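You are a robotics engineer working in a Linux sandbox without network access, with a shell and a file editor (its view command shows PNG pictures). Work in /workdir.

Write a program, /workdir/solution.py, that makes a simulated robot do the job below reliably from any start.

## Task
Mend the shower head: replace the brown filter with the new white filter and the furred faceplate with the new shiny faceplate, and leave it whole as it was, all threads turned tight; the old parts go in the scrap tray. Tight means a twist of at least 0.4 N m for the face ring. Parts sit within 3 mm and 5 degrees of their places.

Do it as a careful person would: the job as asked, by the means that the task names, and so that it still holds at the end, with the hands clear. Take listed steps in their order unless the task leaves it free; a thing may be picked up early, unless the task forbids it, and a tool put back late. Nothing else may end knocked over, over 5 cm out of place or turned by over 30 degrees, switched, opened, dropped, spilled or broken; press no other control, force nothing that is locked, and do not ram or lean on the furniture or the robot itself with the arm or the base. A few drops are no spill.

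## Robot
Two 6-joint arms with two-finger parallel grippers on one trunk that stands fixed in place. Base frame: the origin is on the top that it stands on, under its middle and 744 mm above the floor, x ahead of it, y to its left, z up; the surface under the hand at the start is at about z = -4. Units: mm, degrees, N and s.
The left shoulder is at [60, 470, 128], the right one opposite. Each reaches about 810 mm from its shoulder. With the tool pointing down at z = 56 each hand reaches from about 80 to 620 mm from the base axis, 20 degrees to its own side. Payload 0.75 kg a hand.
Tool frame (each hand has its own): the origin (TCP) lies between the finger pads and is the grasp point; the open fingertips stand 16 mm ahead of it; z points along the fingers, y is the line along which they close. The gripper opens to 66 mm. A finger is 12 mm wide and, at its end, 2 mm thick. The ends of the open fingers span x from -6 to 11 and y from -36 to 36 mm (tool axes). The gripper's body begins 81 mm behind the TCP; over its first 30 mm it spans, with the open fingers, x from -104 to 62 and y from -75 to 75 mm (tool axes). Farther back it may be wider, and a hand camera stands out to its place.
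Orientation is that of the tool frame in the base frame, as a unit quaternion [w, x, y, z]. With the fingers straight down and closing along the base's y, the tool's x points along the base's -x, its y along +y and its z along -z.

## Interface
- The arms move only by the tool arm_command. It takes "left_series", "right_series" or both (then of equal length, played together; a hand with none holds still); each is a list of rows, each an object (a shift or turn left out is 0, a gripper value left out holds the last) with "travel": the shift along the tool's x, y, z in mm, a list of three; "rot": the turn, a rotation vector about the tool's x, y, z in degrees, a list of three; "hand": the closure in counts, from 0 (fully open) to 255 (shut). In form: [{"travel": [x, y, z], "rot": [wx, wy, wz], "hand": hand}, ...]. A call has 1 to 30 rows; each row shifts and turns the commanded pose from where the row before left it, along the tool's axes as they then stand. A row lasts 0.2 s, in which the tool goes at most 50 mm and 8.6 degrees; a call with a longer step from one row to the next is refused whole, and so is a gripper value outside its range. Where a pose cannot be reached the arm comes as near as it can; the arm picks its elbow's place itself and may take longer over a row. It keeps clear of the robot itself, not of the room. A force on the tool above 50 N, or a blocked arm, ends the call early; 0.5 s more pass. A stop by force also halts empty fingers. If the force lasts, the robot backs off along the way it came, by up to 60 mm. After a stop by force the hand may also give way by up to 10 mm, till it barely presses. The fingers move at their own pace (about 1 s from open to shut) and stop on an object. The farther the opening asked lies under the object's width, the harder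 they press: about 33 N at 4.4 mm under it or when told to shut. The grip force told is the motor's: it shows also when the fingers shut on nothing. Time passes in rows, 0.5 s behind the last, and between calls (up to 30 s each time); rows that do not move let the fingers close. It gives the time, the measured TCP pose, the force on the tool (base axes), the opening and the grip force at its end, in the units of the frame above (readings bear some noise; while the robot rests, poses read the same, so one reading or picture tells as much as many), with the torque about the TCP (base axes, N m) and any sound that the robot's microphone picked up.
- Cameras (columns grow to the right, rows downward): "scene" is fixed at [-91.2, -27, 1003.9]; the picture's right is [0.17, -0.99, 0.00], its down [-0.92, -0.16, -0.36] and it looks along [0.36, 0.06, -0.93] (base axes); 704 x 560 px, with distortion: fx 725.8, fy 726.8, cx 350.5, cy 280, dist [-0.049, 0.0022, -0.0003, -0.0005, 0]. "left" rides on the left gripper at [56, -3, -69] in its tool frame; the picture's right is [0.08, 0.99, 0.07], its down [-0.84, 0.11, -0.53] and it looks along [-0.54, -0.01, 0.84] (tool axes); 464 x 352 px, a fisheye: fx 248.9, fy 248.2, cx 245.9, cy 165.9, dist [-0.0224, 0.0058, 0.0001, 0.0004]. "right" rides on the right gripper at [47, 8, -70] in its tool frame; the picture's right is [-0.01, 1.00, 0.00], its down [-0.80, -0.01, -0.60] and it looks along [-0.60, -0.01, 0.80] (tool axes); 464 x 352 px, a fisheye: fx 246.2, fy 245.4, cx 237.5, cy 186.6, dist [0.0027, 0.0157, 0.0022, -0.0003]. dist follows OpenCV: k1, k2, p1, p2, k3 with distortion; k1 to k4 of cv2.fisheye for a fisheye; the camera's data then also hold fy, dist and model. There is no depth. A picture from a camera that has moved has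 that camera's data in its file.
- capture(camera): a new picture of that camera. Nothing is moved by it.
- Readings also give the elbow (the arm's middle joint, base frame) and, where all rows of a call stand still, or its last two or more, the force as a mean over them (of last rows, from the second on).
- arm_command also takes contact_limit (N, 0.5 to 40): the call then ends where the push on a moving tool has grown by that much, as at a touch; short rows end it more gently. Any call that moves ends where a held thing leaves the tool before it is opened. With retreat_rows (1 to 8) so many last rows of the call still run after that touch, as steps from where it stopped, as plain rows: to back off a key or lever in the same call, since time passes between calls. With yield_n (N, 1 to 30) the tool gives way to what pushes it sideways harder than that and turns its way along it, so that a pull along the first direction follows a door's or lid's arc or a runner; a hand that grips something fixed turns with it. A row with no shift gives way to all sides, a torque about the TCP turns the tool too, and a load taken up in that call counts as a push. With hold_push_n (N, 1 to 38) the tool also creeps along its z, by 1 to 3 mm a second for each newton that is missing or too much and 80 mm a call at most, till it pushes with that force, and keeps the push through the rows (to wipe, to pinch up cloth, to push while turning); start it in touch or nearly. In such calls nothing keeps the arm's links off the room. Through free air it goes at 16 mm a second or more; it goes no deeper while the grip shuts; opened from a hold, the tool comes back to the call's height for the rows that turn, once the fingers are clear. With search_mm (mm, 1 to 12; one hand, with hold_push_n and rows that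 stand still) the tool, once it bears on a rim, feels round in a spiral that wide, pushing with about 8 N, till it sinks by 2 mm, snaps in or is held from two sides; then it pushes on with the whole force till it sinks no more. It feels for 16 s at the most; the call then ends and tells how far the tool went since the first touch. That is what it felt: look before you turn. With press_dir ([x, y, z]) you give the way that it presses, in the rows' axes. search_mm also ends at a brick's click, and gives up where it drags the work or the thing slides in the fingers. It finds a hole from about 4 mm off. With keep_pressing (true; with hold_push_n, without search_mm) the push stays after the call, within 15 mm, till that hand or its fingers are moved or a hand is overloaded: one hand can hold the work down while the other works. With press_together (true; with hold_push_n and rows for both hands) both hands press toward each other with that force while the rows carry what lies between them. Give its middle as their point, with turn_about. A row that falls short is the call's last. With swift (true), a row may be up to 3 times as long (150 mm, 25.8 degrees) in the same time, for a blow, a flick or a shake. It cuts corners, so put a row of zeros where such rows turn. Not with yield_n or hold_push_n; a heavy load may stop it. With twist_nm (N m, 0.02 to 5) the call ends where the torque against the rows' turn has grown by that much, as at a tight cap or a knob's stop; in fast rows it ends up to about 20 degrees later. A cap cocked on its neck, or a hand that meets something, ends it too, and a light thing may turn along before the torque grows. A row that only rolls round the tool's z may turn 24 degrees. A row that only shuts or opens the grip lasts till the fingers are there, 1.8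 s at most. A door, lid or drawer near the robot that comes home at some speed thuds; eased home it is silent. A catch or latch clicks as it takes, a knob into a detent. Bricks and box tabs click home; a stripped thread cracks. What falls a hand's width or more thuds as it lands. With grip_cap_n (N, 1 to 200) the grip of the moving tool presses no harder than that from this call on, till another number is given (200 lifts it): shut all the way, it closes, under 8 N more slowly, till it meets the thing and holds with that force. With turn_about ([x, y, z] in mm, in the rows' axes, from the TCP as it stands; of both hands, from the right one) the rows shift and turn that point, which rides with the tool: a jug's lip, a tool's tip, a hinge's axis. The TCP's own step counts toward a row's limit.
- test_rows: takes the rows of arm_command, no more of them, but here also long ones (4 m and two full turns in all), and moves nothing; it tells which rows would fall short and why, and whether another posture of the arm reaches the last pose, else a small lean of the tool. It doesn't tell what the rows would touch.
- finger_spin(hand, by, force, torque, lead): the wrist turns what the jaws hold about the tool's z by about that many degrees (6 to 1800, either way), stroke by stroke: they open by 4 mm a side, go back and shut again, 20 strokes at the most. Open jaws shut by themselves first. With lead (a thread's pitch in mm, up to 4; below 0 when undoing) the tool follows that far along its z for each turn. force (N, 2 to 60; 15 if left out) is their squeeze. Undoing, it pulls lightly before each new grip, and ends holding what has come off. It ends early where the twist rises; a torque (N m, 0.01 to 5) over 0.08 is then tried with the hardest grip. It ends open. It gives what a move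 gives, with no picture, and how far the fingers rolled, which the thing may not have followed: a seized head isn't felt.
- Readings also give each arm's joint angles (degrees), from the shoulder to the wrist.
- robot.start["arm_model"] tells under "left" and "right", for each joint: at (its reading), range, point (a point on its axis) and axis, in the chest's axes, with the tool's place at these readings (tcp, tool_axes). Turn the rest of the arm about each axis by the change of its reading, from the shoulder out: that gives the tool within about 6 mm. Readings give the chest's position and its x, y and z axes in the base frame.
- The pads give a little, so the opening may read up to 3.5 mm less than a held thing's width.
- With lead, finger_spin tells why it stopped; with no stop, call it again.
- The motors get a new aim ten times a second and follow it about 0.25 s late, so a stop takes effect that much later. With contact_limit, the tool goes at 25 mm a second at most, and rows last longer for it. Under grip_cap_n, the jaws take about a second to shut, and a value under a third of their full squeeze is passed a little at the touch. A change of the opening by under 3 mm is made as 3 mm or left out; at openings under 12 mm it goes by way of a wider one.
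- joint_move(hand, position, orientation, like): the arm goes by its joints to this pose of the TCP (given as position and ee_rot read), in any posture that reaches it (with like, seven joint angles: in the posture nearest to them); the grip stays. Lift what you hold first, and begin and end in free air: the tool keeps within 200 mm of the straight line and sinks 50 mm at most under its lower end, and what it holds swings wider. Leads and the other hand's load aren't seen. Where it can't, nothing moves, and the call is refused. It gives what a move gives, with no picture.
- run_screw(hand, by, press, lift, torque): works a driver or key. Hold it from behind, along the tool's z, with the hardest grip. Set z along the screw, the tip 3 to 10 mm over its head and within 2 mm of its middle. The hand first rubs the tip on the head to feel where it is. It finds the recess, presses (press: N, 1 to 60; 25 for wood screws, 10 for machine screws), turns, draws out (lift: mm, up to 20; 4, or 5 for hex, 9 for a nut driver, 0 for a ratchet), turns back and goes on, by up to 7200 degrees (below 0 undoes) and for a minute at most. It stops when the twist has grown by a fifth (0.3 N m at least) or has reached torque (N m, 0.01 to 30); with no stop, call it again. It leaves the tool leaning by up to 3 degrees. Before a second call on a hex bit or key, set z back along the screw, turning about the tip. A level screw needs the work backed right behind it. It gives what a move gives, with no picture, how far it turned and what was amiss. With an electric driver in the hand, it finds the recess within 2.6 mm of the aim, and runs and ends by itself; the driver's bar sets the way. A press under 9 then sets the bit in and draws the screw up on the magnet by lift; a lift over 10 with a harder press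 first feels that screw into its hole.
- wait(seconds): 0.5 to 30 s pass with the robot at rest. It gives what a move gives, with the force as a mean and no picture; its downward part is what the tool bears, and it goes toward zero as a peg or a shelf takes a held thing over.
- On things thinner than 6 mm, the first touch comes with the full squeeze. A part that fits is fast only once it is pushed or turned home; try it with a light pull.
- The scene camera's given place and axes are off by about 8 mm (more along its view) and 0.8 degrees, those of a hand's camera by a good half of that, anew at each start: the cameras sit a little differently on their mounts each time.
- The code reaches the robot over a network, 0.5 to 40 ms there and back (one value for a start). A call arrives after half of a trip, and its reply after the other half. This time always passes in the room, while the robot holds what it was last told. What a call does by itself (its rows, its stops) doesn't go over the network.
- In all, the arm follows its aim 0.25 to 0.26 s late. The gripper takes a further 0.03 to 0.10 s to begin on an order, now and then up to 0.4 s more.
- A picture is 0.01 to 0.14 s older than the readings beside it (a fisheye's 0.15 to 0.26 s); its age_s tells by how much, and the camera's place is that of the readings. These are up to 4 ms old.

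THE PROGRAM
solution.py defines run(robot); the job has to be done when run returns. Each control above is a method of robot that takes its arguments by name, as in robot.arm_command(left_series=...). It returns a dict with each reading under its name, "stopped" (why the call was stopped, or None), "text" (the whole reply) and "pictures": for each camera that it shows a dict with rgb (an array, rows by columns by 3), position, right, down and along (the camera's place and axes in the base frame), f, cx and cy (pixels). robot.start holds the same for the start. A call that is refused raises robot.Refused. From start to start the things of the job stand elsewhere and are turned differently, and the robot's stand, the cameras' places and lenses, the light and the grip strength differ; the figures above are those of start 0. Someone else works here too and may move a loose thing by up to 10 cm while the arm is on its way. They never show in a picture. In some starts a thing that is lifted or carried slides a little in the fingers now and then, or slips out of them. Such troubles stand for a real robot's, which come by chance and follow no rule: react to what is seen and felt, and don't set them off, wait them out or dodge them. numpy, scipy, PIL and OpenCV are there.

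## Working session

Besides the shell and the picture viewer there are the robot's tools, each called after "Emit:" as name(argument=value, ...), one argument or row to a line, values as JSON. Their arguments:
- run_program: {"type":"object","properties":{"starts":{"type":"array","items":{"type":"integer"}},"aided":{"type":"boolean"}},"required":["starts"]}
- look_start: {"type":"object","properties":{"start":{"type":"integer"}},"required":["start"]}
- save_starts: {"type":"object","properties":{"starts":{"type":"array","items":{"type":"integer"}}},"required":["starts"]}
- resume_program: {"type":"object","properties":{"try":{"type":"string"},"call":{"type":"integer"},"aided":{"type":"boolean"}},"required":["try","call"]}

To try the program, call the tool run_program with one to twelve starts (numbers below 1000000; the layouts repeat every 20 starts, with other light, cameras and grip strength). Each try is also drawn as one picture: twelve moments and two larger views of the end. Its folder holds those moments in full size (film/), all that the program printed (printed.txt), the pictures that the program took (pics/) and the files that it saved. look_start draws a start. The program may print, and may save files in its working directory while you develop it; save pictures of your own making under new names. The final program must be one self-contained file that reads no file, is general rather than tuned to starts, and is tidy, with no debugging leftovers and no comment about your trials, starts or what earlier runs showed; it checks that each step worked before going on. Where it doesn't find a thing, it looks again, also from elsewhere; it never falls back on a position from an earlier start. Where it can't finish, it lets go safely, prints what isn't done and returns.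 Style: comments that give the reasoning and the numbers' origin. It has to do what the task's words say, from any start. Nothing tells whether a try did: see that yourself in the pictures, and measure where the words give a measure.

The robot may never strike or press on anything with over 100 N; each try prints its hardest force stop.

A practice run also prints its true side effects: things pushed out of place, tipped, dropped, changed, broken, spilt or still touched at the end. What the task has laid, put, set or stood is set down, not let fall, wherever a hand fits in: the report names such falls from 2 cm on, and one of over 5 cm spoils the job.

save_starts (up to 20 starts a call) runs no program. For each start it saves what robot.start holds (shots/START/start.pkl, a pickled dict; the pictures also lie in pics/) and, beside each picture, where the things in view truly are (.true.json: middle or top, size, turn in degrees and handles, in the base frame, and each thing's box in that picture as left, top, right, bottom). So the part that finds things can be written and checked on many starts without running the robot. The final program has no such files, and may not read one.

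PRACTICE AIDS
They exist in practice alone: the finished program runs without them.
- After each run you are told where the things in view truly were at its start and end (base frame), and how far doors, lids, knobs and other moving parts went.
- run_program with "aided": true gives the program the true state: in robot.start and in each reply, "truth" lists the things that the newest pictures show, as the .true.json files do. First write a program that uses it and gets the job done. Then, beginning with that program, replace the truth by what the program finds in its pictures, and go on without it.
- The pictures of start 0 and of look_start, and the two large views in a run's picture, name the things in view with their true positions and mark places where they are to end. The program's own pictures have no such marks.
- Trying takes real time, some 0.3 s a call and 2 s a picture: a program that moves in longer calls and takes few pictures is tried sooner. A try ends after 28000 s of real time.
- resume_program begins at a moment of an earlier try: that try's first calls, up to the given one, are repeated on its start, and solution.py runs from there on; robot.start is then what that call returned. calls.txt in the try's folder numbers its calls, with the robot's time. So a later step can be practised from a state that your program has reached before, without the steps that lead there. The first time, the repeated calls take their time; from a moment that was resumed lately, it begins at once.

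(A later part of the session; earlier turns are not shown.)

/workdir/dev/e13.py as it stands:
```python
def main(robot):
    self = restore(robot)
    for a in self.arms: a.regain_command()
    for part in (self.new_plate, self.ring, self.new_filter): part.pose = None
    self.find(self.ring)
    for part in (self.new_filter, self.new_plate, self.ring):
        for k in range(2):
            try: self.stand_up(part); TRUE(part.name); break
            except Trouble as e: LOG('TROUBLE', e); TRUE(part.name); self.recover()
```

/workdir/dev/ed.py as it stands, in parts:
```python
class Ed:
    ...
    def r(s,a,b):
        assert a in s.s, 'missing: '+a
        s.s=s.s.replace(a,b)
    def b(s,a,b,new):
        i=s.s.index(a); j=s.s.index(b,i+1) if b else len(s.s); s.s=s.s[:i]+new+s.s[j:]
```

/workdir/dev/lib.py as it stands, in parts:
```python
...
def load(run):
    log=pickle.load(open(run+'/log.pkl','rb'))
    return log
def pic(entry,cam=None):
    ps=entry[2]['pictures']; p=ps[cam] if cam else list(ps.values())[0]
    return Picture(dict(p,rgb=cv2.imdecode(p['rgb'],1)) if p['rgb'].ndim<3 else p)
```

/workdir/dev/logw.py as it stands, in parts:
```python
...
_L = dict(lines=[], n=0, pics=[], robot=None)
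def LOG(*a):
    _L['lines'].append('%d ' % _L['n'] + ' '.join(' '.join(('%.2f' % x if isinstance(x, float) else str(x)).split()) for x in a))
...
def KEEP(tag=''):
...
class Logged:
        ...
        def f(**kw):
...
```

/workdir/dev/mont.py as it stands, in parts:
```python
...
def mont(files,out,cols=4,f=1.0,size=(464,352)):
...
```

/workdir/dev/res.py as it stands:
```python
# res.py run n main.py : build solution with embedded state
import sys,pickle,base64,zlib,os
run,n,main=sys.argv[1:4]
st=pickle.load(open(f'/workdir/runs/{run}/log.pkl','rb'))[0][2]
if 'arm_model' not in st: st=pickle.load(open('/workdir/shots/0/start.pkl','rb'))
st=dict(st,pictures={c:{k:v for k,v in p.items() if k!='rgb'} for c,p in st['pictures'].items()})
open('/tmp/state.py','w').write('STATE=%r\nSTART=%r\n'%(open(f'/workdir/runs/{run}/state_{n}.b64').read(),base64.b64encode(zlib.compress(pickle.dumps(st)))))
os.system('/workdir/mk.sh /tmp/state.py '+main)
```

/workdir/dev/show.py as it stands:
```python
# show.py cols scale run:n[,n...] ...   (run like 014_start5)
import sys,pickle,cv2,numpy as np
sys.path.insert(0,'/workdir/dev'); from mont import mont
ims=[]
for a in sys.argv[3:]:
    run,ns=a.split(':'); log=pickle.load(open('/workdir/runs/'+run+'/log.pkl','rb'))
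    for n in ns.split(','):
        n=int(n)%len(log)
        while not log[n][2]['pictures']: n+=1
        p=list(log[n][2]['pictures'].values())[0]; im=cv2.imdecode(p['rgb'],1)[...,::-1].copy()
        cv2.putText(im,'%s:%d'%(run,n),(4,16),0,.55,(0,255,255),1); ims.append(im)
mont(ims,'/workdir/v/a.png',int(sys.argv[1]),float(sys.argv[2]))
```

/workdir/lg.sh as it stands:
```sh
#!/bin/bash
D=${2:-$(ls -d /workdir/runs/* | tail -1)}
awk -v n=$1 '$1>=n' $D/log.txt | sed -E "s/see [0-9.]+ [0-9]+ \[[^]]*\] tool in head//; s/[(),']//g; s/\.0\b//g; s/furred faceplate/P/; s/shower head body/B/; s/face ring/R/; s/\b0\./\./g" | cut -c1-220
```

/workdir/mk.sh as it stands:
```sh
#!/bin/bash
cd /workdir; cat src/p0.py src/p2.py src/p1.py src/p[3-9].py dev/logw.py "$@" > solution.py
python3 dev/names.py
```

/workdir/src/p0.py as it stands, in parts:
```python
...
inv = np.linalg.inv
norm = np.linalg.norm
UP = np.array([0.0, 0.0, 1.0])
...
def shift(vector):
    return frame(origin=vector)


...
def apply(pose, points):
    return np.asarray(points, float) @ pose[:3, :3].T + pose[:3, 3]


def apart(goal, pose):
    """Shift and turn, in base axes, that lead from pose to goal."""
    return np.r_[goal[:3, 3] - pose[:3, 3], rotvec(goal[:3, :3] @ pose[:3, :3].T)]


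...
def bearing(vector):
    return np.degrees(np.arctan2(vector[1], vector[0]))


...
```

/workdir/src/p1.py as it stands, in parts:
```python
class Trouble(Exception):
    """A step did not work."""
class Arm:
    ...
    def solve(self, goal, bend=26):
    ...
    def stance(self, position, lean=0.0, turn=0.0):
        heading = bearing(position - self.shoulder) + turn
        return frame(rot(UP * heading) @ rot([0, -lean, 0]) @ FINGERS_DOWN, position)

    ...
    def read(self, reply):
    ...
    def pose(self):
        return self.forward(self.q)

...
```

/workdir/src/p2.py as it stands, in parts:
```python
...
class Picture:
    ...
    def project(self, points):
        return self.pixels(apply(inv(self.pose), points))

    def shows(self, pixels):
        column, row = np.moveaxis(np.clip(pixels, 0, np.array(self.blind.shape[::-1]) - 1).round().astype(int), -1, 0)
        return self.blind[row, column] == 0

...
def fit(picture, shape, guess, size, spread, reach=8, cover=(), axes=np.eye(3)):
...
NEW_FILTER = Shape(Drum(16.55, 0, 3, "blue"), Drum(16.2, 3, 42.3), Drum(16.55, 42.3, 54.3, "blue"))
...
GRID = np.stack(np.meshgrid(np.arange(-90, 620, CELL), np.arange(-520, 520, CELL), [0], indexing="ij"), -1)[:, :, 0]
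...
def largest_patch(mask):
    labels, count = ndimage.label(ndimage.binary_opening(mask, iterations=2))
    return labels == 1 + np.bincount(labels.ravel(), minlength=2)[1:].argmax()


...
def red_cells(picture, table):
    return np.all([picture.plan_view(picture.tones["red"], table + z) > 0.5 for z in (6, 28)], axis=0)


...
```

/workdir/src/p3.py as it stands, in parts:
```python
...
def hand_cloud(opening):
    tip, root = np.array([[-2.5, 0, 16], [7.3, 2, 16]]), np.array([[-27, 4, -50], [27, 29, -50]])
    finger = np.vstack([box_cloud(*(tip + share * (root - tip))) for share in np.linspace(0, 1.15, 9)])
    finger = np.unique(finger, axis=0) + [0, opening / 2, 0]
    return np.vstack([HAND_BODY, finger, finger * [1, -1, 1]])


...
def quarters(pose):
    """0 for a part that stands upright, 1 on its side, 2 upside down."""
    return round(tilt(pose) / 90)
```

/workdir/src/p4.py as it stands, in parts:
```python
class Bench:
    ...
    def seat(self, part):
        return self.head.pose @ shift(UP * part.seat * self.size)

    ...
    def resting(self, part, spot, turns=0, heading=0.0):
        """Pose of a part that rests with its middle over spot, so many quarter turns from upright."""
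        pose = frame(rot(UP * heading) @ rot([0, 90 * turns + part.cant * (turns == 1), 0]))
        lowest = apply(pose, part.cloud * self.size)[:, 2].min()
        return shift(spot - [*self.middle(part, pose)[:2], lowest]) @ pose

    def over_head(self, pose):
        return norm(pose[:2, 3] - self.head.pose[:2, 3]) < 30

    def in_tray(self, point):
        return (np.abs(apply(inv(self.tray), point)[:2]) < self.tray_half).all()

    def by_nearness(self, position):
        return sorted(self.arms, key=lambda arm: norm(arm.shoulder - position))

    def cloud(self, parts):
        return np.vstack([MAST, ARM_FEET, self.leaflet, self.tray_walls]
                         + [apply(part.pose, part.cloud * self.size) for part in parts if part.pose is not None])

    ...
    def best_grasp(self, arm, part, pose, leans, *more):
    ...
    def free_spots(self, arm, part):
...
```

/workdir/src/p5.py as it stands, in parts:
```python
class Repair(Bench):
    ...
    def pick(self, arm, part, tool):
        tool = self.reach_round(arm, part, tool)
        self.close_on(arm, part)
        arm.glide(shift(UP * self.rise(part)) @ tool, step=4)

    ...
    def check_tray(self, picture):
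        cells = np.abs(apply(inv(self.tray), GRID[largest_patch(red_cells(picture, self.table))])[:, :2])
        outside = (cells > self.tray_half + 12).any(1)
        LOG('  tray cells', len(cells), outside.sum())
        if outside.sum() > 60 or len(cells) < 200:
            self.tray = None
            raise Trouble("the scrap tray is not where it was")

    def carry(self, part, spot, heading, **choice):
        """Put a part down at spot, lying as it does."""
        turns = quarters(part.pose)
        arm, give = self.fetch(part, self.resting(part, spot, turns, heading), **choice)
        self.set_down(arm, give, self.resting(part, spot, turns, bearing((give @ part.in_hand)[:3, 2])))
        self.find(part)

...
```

View /workdir/v/a.png

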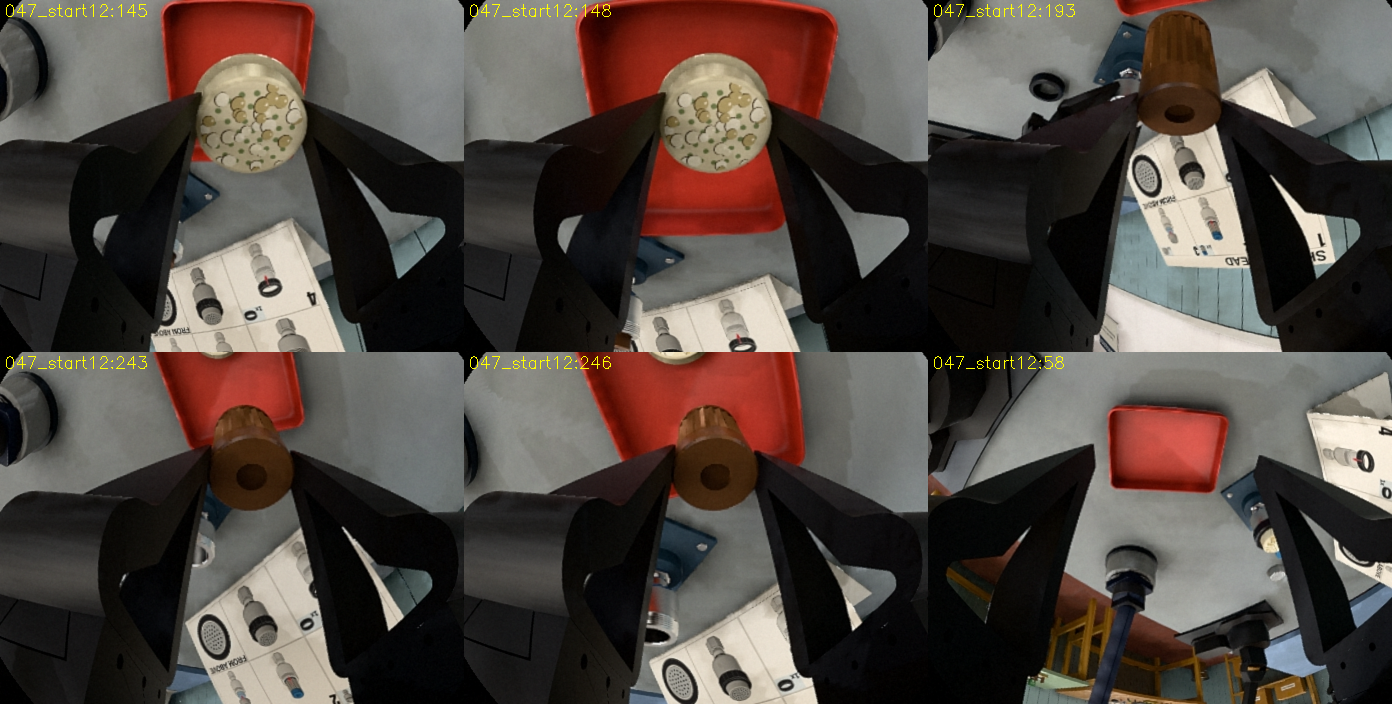

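```bash
cd /workdir && grep -h '  !' runs/046*/log.txt | cut -c1-420 | head -8; echo; cat runs/04[0-7]*/log.txt | grep ' ! ' | sed -E 's/^[0-9]+ +! //; s/[0-9.]+/N/g' | cut -c1-170 | sort | uniq -c | sort -rn | head -12; cat dev/ed.py; cat dev/lib.py
```

```text
     14 arm_command N {'stopped': 'stopped in row N (right hand): the torque grew by the amount asked; the commanded pose is now the measured one', 'stopped in row N (right hand)
     11 arm_command N {'stopped': 'stopped in row N (left hand): the torque grew by the amount asked; the commanded pose is now the measured one', 'stopped in row N (left hand)':
      4 arm_command N {'heard': 'thud'}
      3 arm_command N {'right hand out of reach, approached as far as the arm can': "row N (row N: the arm would meet the robot's body; short by N mm and N degrees)"}
      2 arm_command N {'right hand out of reach, approached as far as the arm can': "row N (row N: the arm can't take that pose from this posture; short by N mm and N degrees)"}
      1 arm_command N {'stopped': 'stopped in row N (right hand): the held thing left the tool; the commanded pose is now the measured one', 'stopped in row N (right hand)': 'the
class Ed:
    def __init__(s,f): s.f='/workdir/'+f; s.s=open(s.f).read()
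    def __enter__(s): return s
    def __exit__(s,t,*a):
        if t is None: open(s.f,'w').write(s.s)
    def r(s,a,b):
        assert a in s.s, 'missing: '+a
        s.s=s.s.replace(a,b)
    def b(s,a,b,new):
        i=s.s.index(a); j=s.s.index(b,i+1) if b else len(s.s); s.s=s.s[:i]+new+s.s[j:]
import sys; sys.path.insert(0,'/workdir/dev')
import glob
for f in ('src/p0.py','src/p2.py','src/p1.py',*sorted(glob.glob('/workdir/src/p[3-9].py')),'dev/logw.py'):
    f=f if f[0]=='/' else '/workdir/'+f
    exec(compile(open(f).read(),f,'exec'))
from mont import mont
def load(run):
    log=pickle.load(open(run+'/log.pkl','rb'))
    return log
def pic(entry,cam=None):
    ps=entry[2]['pictures']; p=ps[cam] if cam else list(ps.values())[0]
    return Picture(dict(p,rgb=cv2.imdecode(p['rgb'],1)) if p['rgb'].ndim<3 else p)
```

```bash
cd /workdir && ls runs | tail -5; grep -H 'out of reach' runs/04[0-7]*/log.txt | cut -c1-330; ./lg.sh 0 runs/046* | grep -v "  see\|truth" | head -40
```

```text
044_start114
045_start114
046_start114
047_start12
047_start3
runs/046_start114/log.txt:96 ! arm_command 594.80 {'right hand out of reach, approached as far as the arm can': "row 2 (row 2: the arm can't take that pose from this posture; short by 6.0 mm and 3.0 degrees)"}
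runs/046_start114/log.txt:97 ! arm_command 595.50 {'right hand out of reach, approached as far as the arm can': "row 1 (row 1: the arm can't take that pose from this posture; short by 1.0 mm and 7.0 degrees)"}
runs/046_start114/log.txt:99 ! arm_command 597.30 {'right hand out of reach, approached as far as the arm can': "row 5 (row 5: the arm would meet the robot's body; short by 2.0 mm and 7.0 degrees)"}
runs/046_start114/log.txt:114 ! arm_command 675.70 {'right hand out of reach, approached as far as the arm can': "row 1 (row 1: the arm would meet the robot's body; short by 17.0 mm and 5.0 degrees)"}
runs/046_start114/log.txt:115 ! arm_command 676.50 {'right hand out of reach, approached as far as the arm can': "row 1 (row 1: the arm would meet the robot's body; short by 26.0 mm and 1.0 degrees)"}
6 unseen R .07
8 candidate R [ 210. -175. -4.58]
11 recognised R [.79 .36] .30 [ 209.01 -176.4 2.68]
16 unseen white filter .00
18 candidate white filter [ 237.5 -127.5 -4.58]
21 recognised white filter [.2 .16] .82 [ 254.62 -162.02 8.64]
21 tipping place right [ 100. -180. -4.58] 82.19
21 TROUBLE no hand can carry the white filter to its place
30 tipping place right [ 100. -180. -4.58] 82.19
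30 TROUBLE no hand can carry the white filter to its place
40 unseen shiny faceplate .28
42 candidate shiny faceplate [112.5 -75. -4.58]
45 recognised shiny faceplate [.23 .61] .52 [104.87 -80.63 4.36]
45 tipping place right [ 100. -180. -4.58] 82.19
45 plan shiny faceplate 1.33 right .00
49 see shiny faceplate .79 73 [ .34 -.56 .17 .02 .01 . ]
51 see shiny faceplate .75 69 [-.59 2.13 -.27 -.04 -.04 -. ]
53 see shiny faceplate .74 68 [-.02 .26 -.46 -.04 -.05 -. ]
58 closed shiny faceplate -1.29
62 see shiny faceplate .67 54 [ .05 .21 -1.89 .74 .23 -. ]
64 see shiny faceplate .63 52 [-.03 .26 -.7 .94 .04 -.01]
69 down shiny faceplate 7 [-.35 1.21 -3.4 ] [-.67 -1.52 13.04]
73 see shiny faceplate .59 54 [ .04 .44 -.52 -.03 .03 -. ]
75 see shiny faceplate .74 68 [-.3 -2.03 -.18 . . . ]
77 see shiny faceplate .72 66 [-.02 1.75 -1.02 -.07 -. -. ]
79 see shiny faceplate .68 63 [ .11 .46 -1.02 -.07 -.04 -. ]
94 closed shiny faceplate -1.59
96 ! arm_command 594.80 {right hand out of reach approached as far as the arm can: "row 2 row 2: the arm cant take that pose from this posture; short by 6 mm and 3 degrees"}
97 ! arm_command 595.50 {right hand out of reach approached as far as the arm can: "row 1 row 1: the arm cant take that pose from this posture; short by 1 mm and 7 degrees"}
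99 ! arm_command 597.30 {right hand out of reach approached as far as the arm can: "row 5 row 5: the arm would meet the robots body; short by 2 mm and 7 degrees"}
99 down shiny faceplate -2 [ 7.88 -18.05 23.66] [-2.6 3.5 3.6]
114 ! arm_command 675.70 {right hand out of reach approached as far as the arm can: "row 1 row 1: the arm would meet the robots body; short by 17 mm and 5 degrees"}
115 ! arm_command 676.50 {right hand out of reach approached as far as the arm can: "row 1 row 1: the arm would meet the robots body; short by 26 mm and 1 degrees"}
138 TROUBLE the right hand does not get to its place
148 tipping place right [ 100. -180. -4.58] 82.19
148 plan shiny faceplate .15 right .00
150 unseen shiny faceplate .49
150 TROUBLE the shiny faceplate is not where it was
```

```bash
cd /workdir && ls runs/046_start114/fit_* | head -30; cat dev/mont.py; python3 - <<'E'
import cv2,glob,sys
sys.path.insert(0,'dev'); from mont import mont
fs=[f for f in sorted(glob.glob('runs/046_start114/fit_*')) if int(f.split('fit_')[1][:4]) in (49,53,73,150)]
mont([cv2.imread(f) for f in fs],'v/a.png',2,0.75)
E
```

```text
runs/046_start114/fit_0006_no_face_ring.jpg
runs/046_start114/fit_0016_no_white_filter.jpg
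runs/046_start114/fit_0040_no_shiny_faceplate.jpg
runs/046_start114/fit_0049_shiny_faceplate.jpg
runs/046_start114/fit_0051_shiny_faceplate.jpg
runs/046_start114/fit_0053_shiny_faceplate.jpg
runs/046_start114/fit_0062_shiny_faceplate.jpg
runs/046_start114/fit_0064_shiny_faceplate.jpg
runs/046_start114/fit_0073_shiny_faceplate.jpg
runs/046_start114/fit_0075_shiny_faceplate.jpg
runs/046_start114/fit_0077_shiny_faceplate.jpg
runs/046_start114/fit_0079_shiny_faceplate.jpg
runs/046_start114/fit_0150_no_shiny_faceplate.jpg
import sys,cv2,numpy as np,os
def mont(files,out,cols=4,f=1.0,size=(464,352)):
    ims=[]
    for p in files:
        im=cv2.imread(p) if isinstance(p,str) else p
        im=cv2.resize(im,(int(size[0]*f),int(size[1]*f)),interpolation=cv2.INTER_CUBIC if f>1 else cv2.INTER_AREA)
        if isinstance(p,str): cv2.putText(im,os.path.basename(p)[:-4],(4,14),0,.5,(0,255,255),1)
        ims.append(im)
    while len(ims)%cols: ims.append(np.zeros_like(ims[0]))
    cv2.imwrite(out,np.vstack([np.hstack(ims[i:i+cols]) for i in range(0,len(ims),cols)]))
if __name__=='__main__':
    mont(sys.argv[3:],'/workdir/v/a.png',int(sys.argv[1]),float(sys.argv[2]))
```

View /workdir/v/a.png

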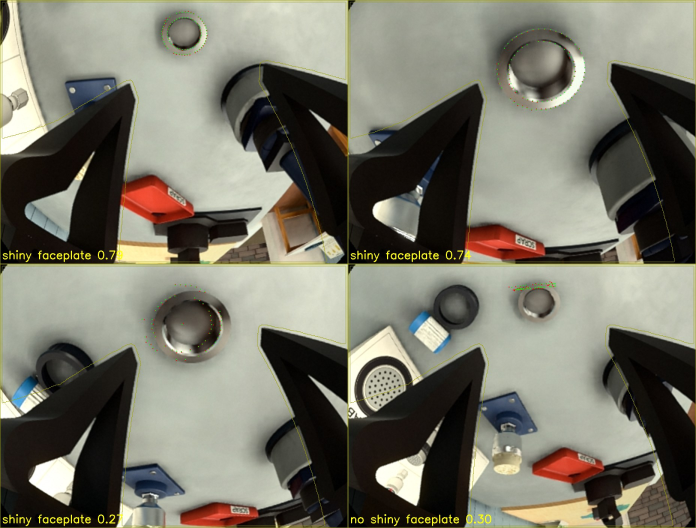

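```bash
cd /workdir && python3 - <<'E'
import sys; sys.path.insert(0,'dev')
from ed import Ed
with Ed('src/p3.py') as e:
    e.r("seen.share > (0.55 if quarters(seen.pose) else self.shape.enough)", "seen.share > (self.shape.enough, 0.55, 0.42)[quarters(seen.pose)]")
with Ed('src/p1.py') as e:
    e.r("""            if stopped:
                raise Trouble(stopped)
""","""            if stopped or "out of reach" in self.reply["text"]:
                raise Trouble(stopped or f"the {self.side} arm fell short of its way")
""")
with Ed('src/p4.py') as e:
    e.r("seen.share > best.share + 0.03:", "seen.share > best.share + (0.1 if best.count and quarters(best.pose) != turns == 1 else 0.03):")
    e.r("for y in range(-300, 301, 20):", "for y in range(-400, 401, 20):")
with Ed('src/p5.py') as e:
    e.b("    def check_tray","    def carry",'''    def check_tray(self, picture):
        red = largest_patch(red_cells(picture, self.table))
        beyond = (np.abs(apply(inv(self.tray), GRID)[..., :2]) - self.tray_half).max(2)
        due = (beyond < 0) & np.all([picture.shows(picture.project(GRID + UP * (self.table + z))) for z in (6, 28)], axis=0)
        LOG('  tray cells', red.sum(), due.sum(), (red & (beyond > 12)).sum())
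        if (red & (beyond > 12)).sum() > 60 or red.sum() < 0.2 * due.sum() - 50:
            self.tray = None
            raise Trouble("the scrap tray is not where it was")

''')
    e.b("    def fetch","    def stand_up",'''    def move_toward(self, arm, part):
        for spot in self.free_spots(arm, part)[:40:4]:
            heading = bearing(part.pose[:3, 2])
            if self.plan(part, self.resting(part, spot, quarters(part.pose), heading)):
                return self.carry(part, spot, heading)

    def fetch(self, part, target, **choice):
        loose = [other for other in self.parts if other.pose is not None and not self.over_head(other.pose)]
        crowding = [other for other in loose if other is not part and norm(apart(other.pose, part.pose)[:2]) < 110
                    and not self.in_tray(other.pose[:3, 3])]
        plan = self.plan(part, target, **choice)
        for moved in (part, *crowding, part):
            if plan is None:
                self.move_toward((choice.get("arms") or self.by_nearness(target[:3, 3]))[0], moved)
                plan = self.plan(part, target, **choice)
        if plan is None or quarters(part.pose) != quarters(target):
            raise Trouble(f"no hand can carry the {part.name} to its place")
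        arm, take, give = plan
        self.pick(arm, part, take)
        return arm, give

    def tipping_place(self, part):
        room, hand = cKDTree(self.cloud([other for other in self.parts if other is not part])), hand_cloud(66)
        spots = {arm: self.free_spots(arm, part) for arm in self.by_nearness(part.pose[:3, 3])}
        for gap in (30, 12):
            for arm in spots:
                for turn in (0, 30, -30, 60, -60):
                    for spot in spots[arm]:
                        tools = [arm.stance(spot + UP * 20, lean, turn) for lean in (-47, 55, -25, 25, 0)]
                        swept = np.vstack([apply(tool, hand) for tool in tools])
                        if (norm(swept[:, :2], axis=1).min() > 140 and room.query(swept, distance_upper_bound=gap)[0].min() > gap
                                and all(arm.solve(shift(UP * z) @ tool) is not None for tool in tools for z in (0, 35))):
                            return arm, spot, bearing(spot - arm.shoulder) + turn
        raise Trouble(f"there is no room to stand the {part.name} up")

''')
E
cat > dev/t_tip.py <<'E'
from lib import *
import time,base64,zlib
class Fake: start=pickle.load(open('/workdir/shots/0/start.pkl','rb'))
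for d in sorted(glob.glob('/workdir/runs/04[0237]_*')):
    fs=sorted(glob.glob(d+'/state_*.b64'),key=lambda f:int(f.split('state_')[1][:-4]))
    sts=[pickle.loads(zlib.decompress(base64.b64decode(open(f).read()))) for f in fs]
    sts=[s for s in sts if s['step']=='fit the white filter']
    if not sts: continue
    st=sts[0]; B=Repair(Fake); vars(B).update(st['bench'])
    for p,dd in zip(B.parts,st['parts']): vars(p).update(dd)
    t=time.time()
    try: a,s,h=B.tipping_place(B.new_filter); print(d[-8:],a.side,s,'%.0f'%h,'turn %.0f'%(h-bearing(s-a.shoulder)),'%.1fs'%(time.time()-t))
    except Trouble as e: print(d[-8:],e)
E
cd dev && python3 t_tip.py
```

```text
_start10 right [ 340.   -400.     -7.85] 14 turn 0 0.2s
start100 right [ 280.   -140.     -1.33] 56 turn 0 0.1s
start102 right [ 320.   -400.     -9.68] -45 turn -60 2.4s
start103 right [ 320.  -380.    -0.7] 19 turn 0 0.2sTraceback (most recent call last):
  File "/workdir/dev/t_tip.py", line 12, in <module>
    try: a,s,h=B.tipping_place(B.new_filter); print(d[-8:],a.side,s,'%.0f'%h,'turn %.0f'%(h-bearing(s-a.shoulder)),'%.1fs'%(time.time()-t))
               ~~~~~~~~~~~~~~~^^^^^^^^^^^^^^
  File "/workdir/src/p5.py", line 123, in tipping_place
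    spots = {arm: self.free_spots(arm, part) for arm in self.by_nearness(part.pose[:3, 3])}
                                                                         ~~~~~~~~~^^^^^^^
TypeError: 'NoneType' object is not subscriptable
```

```bash
cd /workdir/dev && sed -i 's/    t=time.time()/    t=time.time()\n    if B.new_filter.pose is None: B.new_filter.pose=shift([250,-150,0])/' t_tip.py && python3 t_tip.py; python3 mont.py 4 0.7 $(for i in 0 2 3 7 10 12 15 18; do ls ../shots/$i/pics/*scene.png; done)
```

```text
_start10 right [ 340.   -400.     -7.85] 14 turn 0 0.2s
start100 right [ 280.   -140.     -1.33] 56 turn 0 0.1s
start102 right [ 320.   -400.     -9.68] -45 turn -60 2.3s
start103 right [ 320.  -380.    -0.7] 19 turn 0 0.2s
start104 right [ 320.   -160.     -7.93] 50 turn 0 0.1s
start106 right [ 240.   -180.    -10.68] 58 turn 0 0.2s
start107 right [ 320.   -400.     -5.85] -15 turn -30 1.2s
start108 left [380.   400.    -5.35] -42 turn -30 0.9s
start109 right [ 340.   -340.     -0.32] 25 turn 0 0.2s
start111 right [ 260.   -180.     -5.39] 55 turn 0 0.1s
start101 right [ 340.   -400.    -10.62] 14 turn 0 0.2s
start102 right [ 320.   -400.     -8.48] -45 turn -60 2.3s
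start104 right [ 320.   -160.     -8.13] 50 turn 0 0.1s
start105 right [ 260.   -200.     -3.32] 53 turn 0 0.1s
start112 right [ 300.   -380.     -7.87] 81 turn 60 1.6s
start113 right [ 200.   -180.     -8.89] 64 turn 0 0.1s
start114 right [ 320.   -360.     -5.57] 23 turn 0 0.2s
start116 right [ 280.   -280.     -6.98] 41 turn 0 0.1s
start117 right [ 380.   -220.     -6.84] 38 turn 0 0.2s
start118 right [ 240.   -220.     -5.73] 54 turn 0 0.1s
start119 right [ 340.   -180.     -5.84] 46 turn 0 0.1s
start114 right [ 320.   -360.     -4.58] 23 turn 0 0.2s
start115 right [ 380.   -360.     -6.17] 19 turn 0 0.2s
start116 right [ 280.   -280.     -7.08] 41 turn 0 0.1s
_start12 right [ 320.   -400.    -11.84] -15 turn -30 1.1s
7_start3 right [ 320.   -380.      0.33] 19 turn 0 0.2s
```

View /workdir/v/a.png

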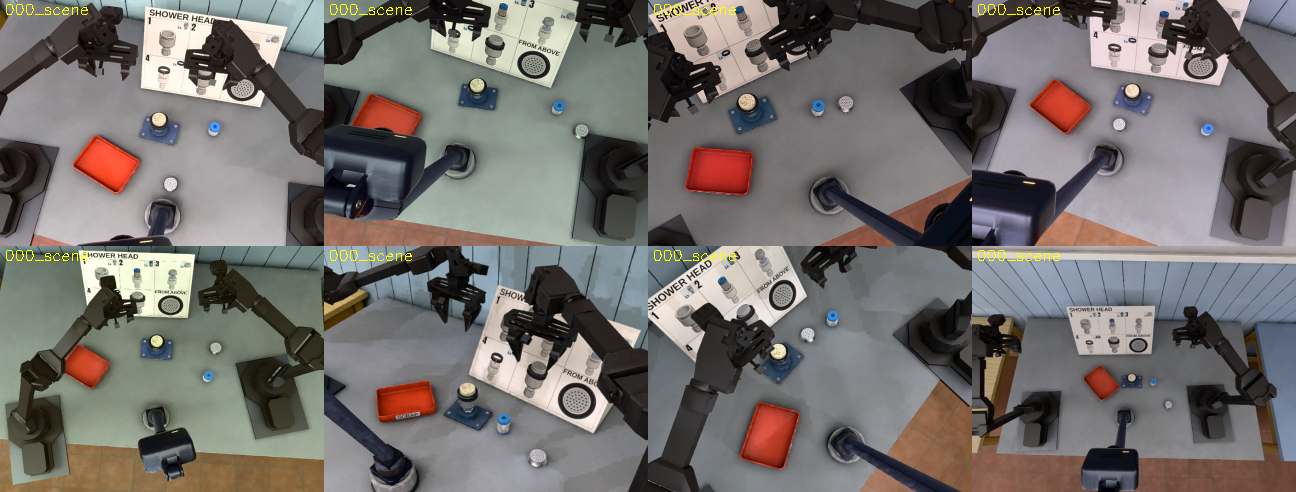

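```bash
cd /workdir && python3 dev/res.py 043_start114 117 dev/e13.py
```

```text
(no output)
```

Emit:
resume_program(
  try="044_start114",
  call=202,
  aided=true,
)

```text
start 114: the program ran to its end; ended at 688 s after 138 calls; force stops 0; side effects: none; picture: runs/048_start114/film.png
truly, at the start (base frame, mm): white filter middle [235.0, -75.0, 17.0], turned -116.0 degrees; shiny faceplate middle [138.0, -203.0, 1.0], turned -162.0 degrees; face ring middle [231.0, 33.0, 78.0], turned -87.0 degrees; furred faceplate middle [231.0, 33.0, 88.0], turned -87.0 degrees; scrap top [154.0, 280.0, -4.0], turned -56.0 degrees; leaflet middle [425.0, -16.0, 115.0], turned -94.0 degrees; shower head body middle [231.0, 33.0, 39.0], turned -87.0 degrees; scrap tray middle [154.0, 280.0, 6.0], turned -56.0 degrees
truly, at the end (base frame, mm): white filter middle [260.0, -167.0, 7.0], turned -162.0 degrees; shiny faceplate middle [320.0, -365.0, 1.0], turned 12.0 degrees; face ring middle [215.0, -180.0, -1.0], turned -43.0 degrees; furred faceplate middle [230.0, 33.0, 88.0], turned -85.0 degrees; scrap top [154.0, 280.0, -4.0], turned -56.0 degrees; scrap tray middle [154.0, 280.0, 6.0], turned -56.0 degrees; leaflet middle [425.0, -16.0, 115.0], turned -94.0 degrees; shower head body middle [231.0, 33.0, 39.0], turned -85.0 degrees
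```

```bash
cd /workdir && ./lg.sh 0 | grep -v "^[0-9]* see" | cut -c1-170
```

```text
6 unseen R .07
8 candidate R [ 210. -175. -4.58]
11 recognised R [.82 .4 ] .33 [ 209.16 -176.46 2.85]
16 unseen white filter .00
18 candidate white filter [ 237.5 -127.5 -4.58]
21 recognised white filter [.14 .15] .84 [ 254.31 -162.08 8.37]
21 tipping place right [ 320. -360. -4.58] 22.95
21 plan white filter 99.36 right .00
25 unseen white filter .52
25 TROUBLE the white filter is not where it was
26 truth [white filter [260 -167 7] -162 90]
37 unseen white filter .00
39 candidate white filter [ 237.5 -127.5 -4.58]
42 recognised white filter [.14 .13] .84 [ 254.36 -162.36 8.63]
42 tipping place right [ 320. -360. -4.58] 22.95
42 plan white filter 99.26 right .00
46 unseen white filter .51
46 TROUBLE the white filter is not where it was
47 truth [white filter [260 -167 7] -162 90]
58 unseen shiny faceplate .27
60 candidate shiny faceplate [112.5 -75. -4.58]
63 recognised shiny faceplate [.16 .63] .56 [104.92 -80.46 4.08]
63 tipping place right [ 320. -360. -4.58] 22.95
63 plan shiny faceplate 1.33 right .00
74 closed shiny faceplate -1.29
84 down shiny faceplate 4 [ 1.27 .04 -1.92] [ 1.22 -.26 5.77]
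99 truth [shiny faceplate [322 -365 1] -152 180]
101 closed shiny faceplate -1.29
105 truth [shiny faceplate [321 -365 23] -118 102]
110 down shiny faceplate 10 [-.87 -.8 -6.74] [ 3.4 .21 11.04]
113 truth [shiny faceplate [320 -366 12] -112 101]
118 truth [shiny faceplate [320 -366 12] -112 101]
120 closed shiny faceplate -2.09
124 truth [shiny faceplate [320 -366 14] 11 6]
127 down shiny faceplate 4 [-.11 .69 .45] [ 4.79 2.75 13.06]
130 truth [shiny faceplate [320 -365 1] 12 0]
136 recognised shiny faceplate [1.] 0 [ 316.8 -360.84 4.71]
137 truth [shiny faceplate [320 -365 1] 12 0]
138 truth [R [215 -180 -1] -43 0]
```

```bash
cd /workdir && cat > dev/fits.py <<'E'
import cv2,glob,sys
sys.path.insert(0,'/workdir/dev'); from mont import mont
ns=[int(n) for n in sys.argv[4].split(',')]
fs=[f for f in sorted(glob.glob('/workdir/runs/%s*/fit_*'%sys.argv[3])) if int(f.split('fit_')[1][:4]) in ns]
mont(fs,'/workdir/v/a.png',int(sys.argv[1]),float(sys.argv[2]))
E
python3 dev/fits.py 2 1.5 048 25,46
```

```text
(no output)
```

View /workdir/v/a.png

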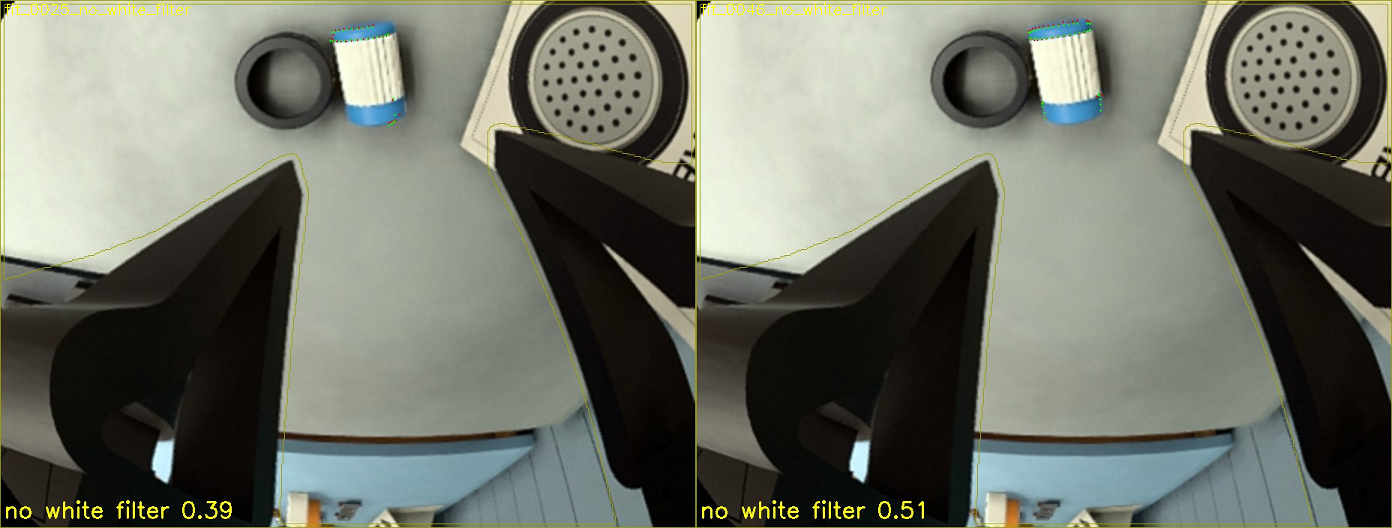

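```bash
cd /workdir && grep -hE "^[0-9]+ plan|pull plan" runs/04[0237]*/log.txt runs/03[5-9]*/log.txt | awk '{ if ($2=="pull") print $NF, "pull"; else print $(NF-2), $3,$4, $NF}' | sort -rn | head -12; cat > dev/t_ly.py <<'E'
from lib import *
log=load('/workdir/runs/048_start114'); fits=pickle.load(open('/workdir/runs/048_start114/fits.pkl','rb'))
for n,tag,cam,blind,pose,size,share in fits:
    if n not in (25,46): continue
    p=pic(log[n]); p.pose=cam; p.blind=cv2.imdecode(blind,0)
    for sp in ((8,8,.7,.3,.3,10),(8,8,3,.3,.3,10),(8,8,3,2,2,10),(8,8,6,3,3,10)):
        for reach in (5,13):
            s=fit(p,NEW_FILTER,pose,size,sp,reach); print(n,sp,reach,'%.2f'%s.share,s.count,apart(s.pose,pose))
    _L['n']=n; os.chdir('/tmp'); KEEP('x')
mont(['/tmp/fit_0025_x.jpg','/tmp/fit_0046_x.jpg'],'/workdir/v/a.png',2,1.5)
E
cd dev; python3 t_ly.py
```

```text
67.52 face ring 0.00
49.16 face ring 0.00
48.75 face ring 0.00
44.11 face ring 0.00
28.80 pull
28.80 pull
25.05 pull
25.01 pull
24.54 pull
24.51 pull
23.05 pull
22.84 pull
25 (8, 8, 0.7, 0.3, 0.3, 10) 5 0.48 29 [ 0.38  0.23  0.02  0.07  0.02 -0.54]
25 (8, 8, 0.7, 0.3, 0.3, 10) 13 0.54 33 [2.5  1.   0.2  0.13 0.04 3.19]
25 (8, 8, 3, 0.3, 0.3, 10) 5 0.59 36 [ 3.3   1.24 -5.88  0.03  0.01  1.48]
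25 (8, 8, 3, 0.3, 0.3, 10) 13 0.61 37 [ 2.51  1.7  -4.39  0.01  0.    3.17]
25 (8, 8, 3, 2, 2, 10) 5 0.75 46 [ 2.49  0.96 -3.97  2.62  0.78  2.97]
25 (8, 8, 3, 2, 2, 10) 13 0.75 46 [ 2.77  1.23 -3.73  2.9   0.88  3.14]
25 (8, 8, 6, 3, 3, 10) 5 0.77 47 [ 2.87  0.97 -5.05  3.36  1.01  3.2 ]
25 (8, 8, 6, 3, 3, 10) 13 0.79 48 [ 2.87  1.   -4.91  3.42  1.03  3.23]Traceback (most recent call last):
  File "/workdir/dev/t_ly.py", line 9, in <module>
    _L['n']=n; os.chdir('/tmp'); KEEP('x')
    ^^
NameError: name '_L' is not defined
```

```bash
cd /workdir && grep -HE "^[0-9]+ plan face ring [2-9][0-9]" runs/04[0237]*/log.txt runs/03[5-9]*/log.txt; cat > dev/t_pl.py <<'E'
from lib import *
import time,base64,zlib
class Fake: start=pickle.load(open('/workdir/shots/0/start.pkl','rb'))
for d in sorted(glob.glob('/workdir/runs/04[0237]_*')+glob.glob('/workdir/runs/03[5-9]_*')):
    fs=sorted(glob.glob(d+'/state_*.b64'),key=lambda f:int(f.split('state_')[1][:-4]))
    sts=[pickle.loads(zlib.decompress(base64.b64decode(open(f).read()))) for f in fs]
    sts=[s for s in sts if s['step']=='screw the face ring tight']
    if not sts: continue
    st=sts[0]; B=Repair(Fake); vars(B).update(st['bench'])
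    for p,dd in zip(B.parts,st['parts']): vars(p).update(dd)
    if B.ring.pose is None: continue
    out=[]
    for pose in (B.ring.pose,shift(UP*17)@B.seat(B.ring)):
        c,tool=B.best_grasp(B.ring_arm,B.ring,pose,[0])
        if c>12 and tool is not None:
            room=B.room(B.ring,pose); h=hand_cloud(66); dd,i=room.query(apply(tool,h)); k=dd.argmin()
            print(d[-12:],'%.0f'%c,'%.1f'%dd[k],h[k].round(),room.data[i[k]].round(),pose[:3,3].round())
E
cd dev; python3 t_pl.py
```

```text
runs/040_start104/log.txt:355 plan face ring 67.52 left 0.00
runs/040_start104/log.txt:372 plan face ring 44.11 left 0.00
runs/040_start104/log.txt:388 plan face ring 48.75 left 0.00
runs/040_start104/log.txt:404 plan face ring 49.16 left 0.00
```

```bash
cd /workdir && python3 - <<'E'
import sys; sys.path.insert(0,'dev')
from ed import Ed
with Ed('src/p4.py') as e:
    e.r("""        best = 100, None
        for effort, lean""","""        best = 55, None
        for effort, lean""")
    e.r("spread = *spread[:5], 10","spread = 8, 8, 5, 3, 3, 10")
E
python3 dev/res.py 043_start114 117 dev/e13.py
```

```text
(no output)
```

Emit:
resume_program(
  try="044_start114",
  call=202,
  aided=true,
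)

```text
start 114: the program ran to its end; ended at 470 s after 21 calls; force stops 0; side effects: none; picture: runs/049_start114/film.png
truly, at the start (base frame, mm): white filter middle [235.0, -75.0, 17.0], turned -116.0 degrees; shiny faceplate middle [138.0, -203.0, 1.0], turned -162.0 degrees; face ring middle [231.0, 33.0, 78.0], turned -87.0 degrees; furred faceplate middle [231.0, 33.0, 88.0], turned -87.0 degrees; scrap top [154.0, 280.0, -4.0], turned -56.0 degrees; leaflet middle [425.0, -16.0, 115.0], turned -94.0 degrees; shower head body middle [231.0, 33.0, 39.0], turned -87.0 degrees; scrap tray middle [154.0, 280.0, 6.0], turned -56.0 degrees
truly, at the end (base frame, mm): white filter middle [260.0, -167.0, 7.0], turned -162.0 degrees; shiny faceplate middle [112.0, -84.0, 1.0], turned -72.0 degrees; face ring middle [215.0, -180.0, -1.0], turned -43.0 degrees; furred faceplate middle [230.0, 33.0, 88.0], turned -85.0 degrees; scrap top [154.0, 280.0, -4.0], turned -56.0 degrees; shower head body middle [231.0, 33.0, 39.0], turned -85.0 degrees; leaflet middle [425.0, -16.0, 115.0], turned -94.0 degrees; scrap tray middle [154.0, 280.0, 6.0], turned -56.0 degrees
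CRASH TypeError: 'NoneType' object is not subscriptable
```

```bash
cd /workdir && ./lg.sh 0 | grep -v "^[0-9]* see" | cut -c1-170
```

```text
6 unseen R .05
8 candidate R [ 210. -175. -4.58]
11 recognised R [.8 .4] .38 [ 209.01 -176.43 2.84]
16 unseen white filter .00
18 candidate white filter [ 237.5 -127.5 -4.58]
21 recognised white filter [.18 .15] .89 [ 254.57 -162.1 7.18]
21 tipping place right [ 320. -360. -4.58] 22.95
21 Traceback most recent call last: File "solution.py" line 1681 in run try: mainrobot ~~~~^^^^^^^ File "solution.py" line 1711 in main try: self.stand_uppart; TRUEpart.n
```

```bash
cd /workdir && tail -1 runs/049*/log.txt | sed 's/File/\nFile/g' | cut -c1-200
```

```text
21 Traceback (most recent call last): 
File "solution.py", line 1681, in run try: main(robot) ~~~~^^^^^^^ 
File "solution.py", line 1711, in main try: self.stand_up(part); TRUE(part.name); break ~~~~~~~~~~~~~^^^^^^ 
File "solution.py", line 1290, in stand_up self.carry(part, spot, ahead) ~~~~~~~~~~^^^^^^^^^^^^^^^^^^^ 
File "solution.py", line 1245, in carry arm, give = self.fetch(part, self.resting(part, spot, turns, heading), **choice) ~~~~~~~~~~^^^^^^^^^^^^^^^^^^^^^^^^^^^^^^^^^^^^^^^^^^^^^^^^^^^^^^^^^^ 
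File "solution.py", line 1259, in fetch plan = self.plan(part, target, **choice) 
File "solution.py", line 892, in plan if best[1]: LOG('plan', part.name, best[0], best[1][0].side, 180 - tilt(best[1][1])) ~~~~^^^^^^^^^^^^ 
File "solution.py", line 59, in tilt return np.degrees(np.arccos(np.clip(pose[2, 2], -1, 1))) ~~~~^^^^^^ TypeError: 'NoneType' object is not subscriptable
```

```bash
cd /workdir && python3 - <<'E'
import sys; sys.path.insert(0,'dev')
from ed import Ed
with Ed('src/p4.py') as e:
    e.r("""        best = 55, None
        for effort, lean""","""        best = np.inf, None
        for effort, lean""")
    e.r("if cost < best[0] and all(arm.solve(end)","if gap > 8 and cost < best[0] and all(arm.solve(end)")
    e.r("""        best = 100, None
        for lean in leans:""","""        best = np.inf, None
        for lean in leans:""")
E
python3 dev/res.py 043_start114 117 dev/e13.py
```

```text
(no output)
```

Emit:
resume_program(
  try="044_start114",
  call=202,
  aided=true,
)

```text
start 114: the program ran to its end; ended at 872 s after 231 calls; force stops 0; side effects: none; picture: runs/050_start114/film.png
truly, at the start (base frame, mm): white filter middle [235.0, -75.0, 17.0], turned -116.0 degrees; shiny faceplate middle [138.0, -203.0, 1.0], turned -162.0 degrees; face ring middle [231.0, 33.0, 78.0], turned -87.0 degrees; furred faceplate middle [231.0, 33.0, 88.0], turned -87.0 degrees; scrap top [154.0, 280.0, -4.0], turned -56.0 degrees; leaflet middle [425.0, -16.0, 115.0], turned -94.0 degrees; shower head body middle [231.0, 33.0, 39.0], turned -87.0 degrees; scrap tray middle [154.0, 280.0, 6.0], turned -56.0 degrees
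truly, at the end (base frame, mm): white filter middle [323.0, -365.0, 17.0], turned 146.0 degrees; shiny faceplate middle [200.0, -207.0, 1.0], turned -34.0 degrees; face ring middle [137.0, -70.0, -1.0], turned 17.0 degrees; furred faceplate middle [230.0, 33.0, 88.0], turned -85.0 degrees; scrap top [154.0, 280.0, -4.0], turned -56.0 degrees; scrap tray middle [154.0, 280.0, 6.0], turned -56.0 degrees; shower head body middle [231.0, 33.0, 39.0], turned -85.0 degrees; leaflet middle [425.0, -16.0, 115.0], turned -94.0 degrees
```

```bash
cd /workdir && ./lg.sh 0 | grep -v "^[0-9]* see" | cut -c1-170
```

```text
6 unseen R .07
8 candidate R [ 210. -175. -4.58]
11 recognised R [.76 .36] .33 [ 208.97 -176.37 2.67]
16 unseen white filter .00
18 candidate white filter [ 237.5 -127.5 -4.58]
21 recognised white filter [.13 .16] .92 [ 254.72 -162.49 7.12]
21 tipping place right [ 320. -360. -4.58] 22.95
21 plan R 3.33 right .00
21 plan R 3.33 right .00
31 closed R .51
39 down R -2 [ 1.11 8.16 15.77] [-1.24 -3.14 20.74]
43 unseen R .22
48 unseen R .05
50 candidate R [135. -72.5 -4.58]
53 recognised R [.33 .27] .34 False
53 recognised R [.32 .26] .32 False
56 candidate R [137.5 -75. -4.58]
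59 recognised R [.39 .28] .33 False
59 recognised R [.39 .28] .35 False
63 candidate R [132.5 -72.5 -4.58]
67 recognised R [.37 .31] .36 False
67 recognised R [.36 .29] .35 False
67 candidate R [227.5 292.5 -4.58]
72 recognised R [.07 .05] .67 [219.55 295.68 19.7 ]
72 plan white filter 3.39 right .00
86 closed white filter -.54
96 down white filter 4 [ 1.35 .61 -1.62] [ .47 -.83 10.3 ]
111 truth [white filter [322 -365 7] 112 90]
113 closed white filter -.84
117 truth [white filter [323 -365 28] 146 0]
122 down white filter 10 [ .59 .32 -6.24] [-.85 .46 12.9 ]
125 truth [white filter [323 -365 17] 146 0]
131 recognised white filter [.86] 0 [ 320.09 -360.23 20.48]
132 truth [white filter [323 -365 17] 146 0]
137 unseen shiny faceplate .30
139 candidate shiny faceplate [ 97.5 -50. -4.58]
142 recognised shiny faceplate [.26 .55] .50 [105.32 -71.99 3.91]
142 tipping place right [ 200. -200. -4.58] 62.63
142 plan shiny faceplate 5.33 right .00
153 closed shiny faceplate -2.59
164 down shiny faceplate 7 [ .8 1.83 -2.21] [-.4 -1.26 13.06]
178 truth [shiny faceplate [204 -203 1] -13 180]
180 closed shiny faceplate -2.49
184 truth [shiny faceplate [204 -204 22] -24 102]
188 down shiny faceplate 7 [-.06 -.17 -5. ] [-3.41 -6.57 4.72]
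191 truth [shiny faceplate [199 -202 13] -25 102]
194 truth [shiny faceplate [199 -202 13] -25 102]
196 closed shiny faceplate -1.89
200 truth [shiny faceplate [202 -206 15] -39 6]
203 down shiny faceplate 4 [-.31 -.43 -.58] [.31 2.01 8.48]
206 truth [shiny faceplate [200 -207 1] -34 0]
212 recognised shiny faceplate [1.] 0 [ 195.21 -202.2 4.34]
213 truth [shiny faceplate [200 -207 1] -34 0]
213 tipping place left [380. 320. -4.58] -25.13
213 TROUBLE no hand can carry the R to its place
214 truth [R [137 -70 -1] 17 0]
223 tipping place left [380. 320. -4.58] -25.13
223 TROUBLE no hand can carry the R to its place
224 truth [R [137 -70 -1] 17 0]
```

```bash
cd /workdir && python3 dev/show.py 3 1 050_start114:43,53,72; cat > dev/moved2.py <<'E'
import pickle,glob,sys,numpy as np
for d in sorted(sum((glob.glob('/workdir/runs/'+a) for a in sys.argv[1:]),[])):
    try: log=pickle.load(open(d+'/log.pkl','rb')); L=open(d+'/log.txt').read().split('\n'); last={}
    except Exception: continue
    if 'arm_model' not in log[0][2]: continue
    done=set()
    for n,e in enumerate(log):
        if e[0] not in('capture','start'): continue
        for t in e[2].get('truth') or []:
            if t['name'] in ('white filter','shiny faceplate','scrap tray') and t['name'] not in done:
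                k,c=last.get(t['name'],(n,t['centre']))
                if np.abs(np.subtract(c,t['centre'])).max()>10:
                    done.add(t['name'])
                    if abs(c[2]-t['centre'][2])<2: print(d[-12:],t['name'],k,n,np.subtract(t['centre'],c),[l[:40] for l in L if 'STEP' in l and int(l.split()[0])<=n][-1:])
                last[t['name']]=n,t['centre']
E
python3 dev/moved2.py '0[0-4]*'
```

```text
040_start109 white filter 228 230 [ 54. -48.   0.] ['217 STEP fit the white filter']
040_start111 white filter 212 214 [ 92. -11.   0.] ['199 STEP fit the white filter']
042_start102 shiny faceplate 271 273 [77. 16.  0.] ['263 STEP fit the shiny faceplate']
043_start115 shiny faceplate 277 279 [ 62. -24.   0.] ['271 STEP fit the shiny faceplate']
043_start116 white filter 236 238 [65.  6.  0.] ['225 STEP fit the white filter']
044_start114 shiny faceplate 11 22 [-26. 119.   0.] []
```

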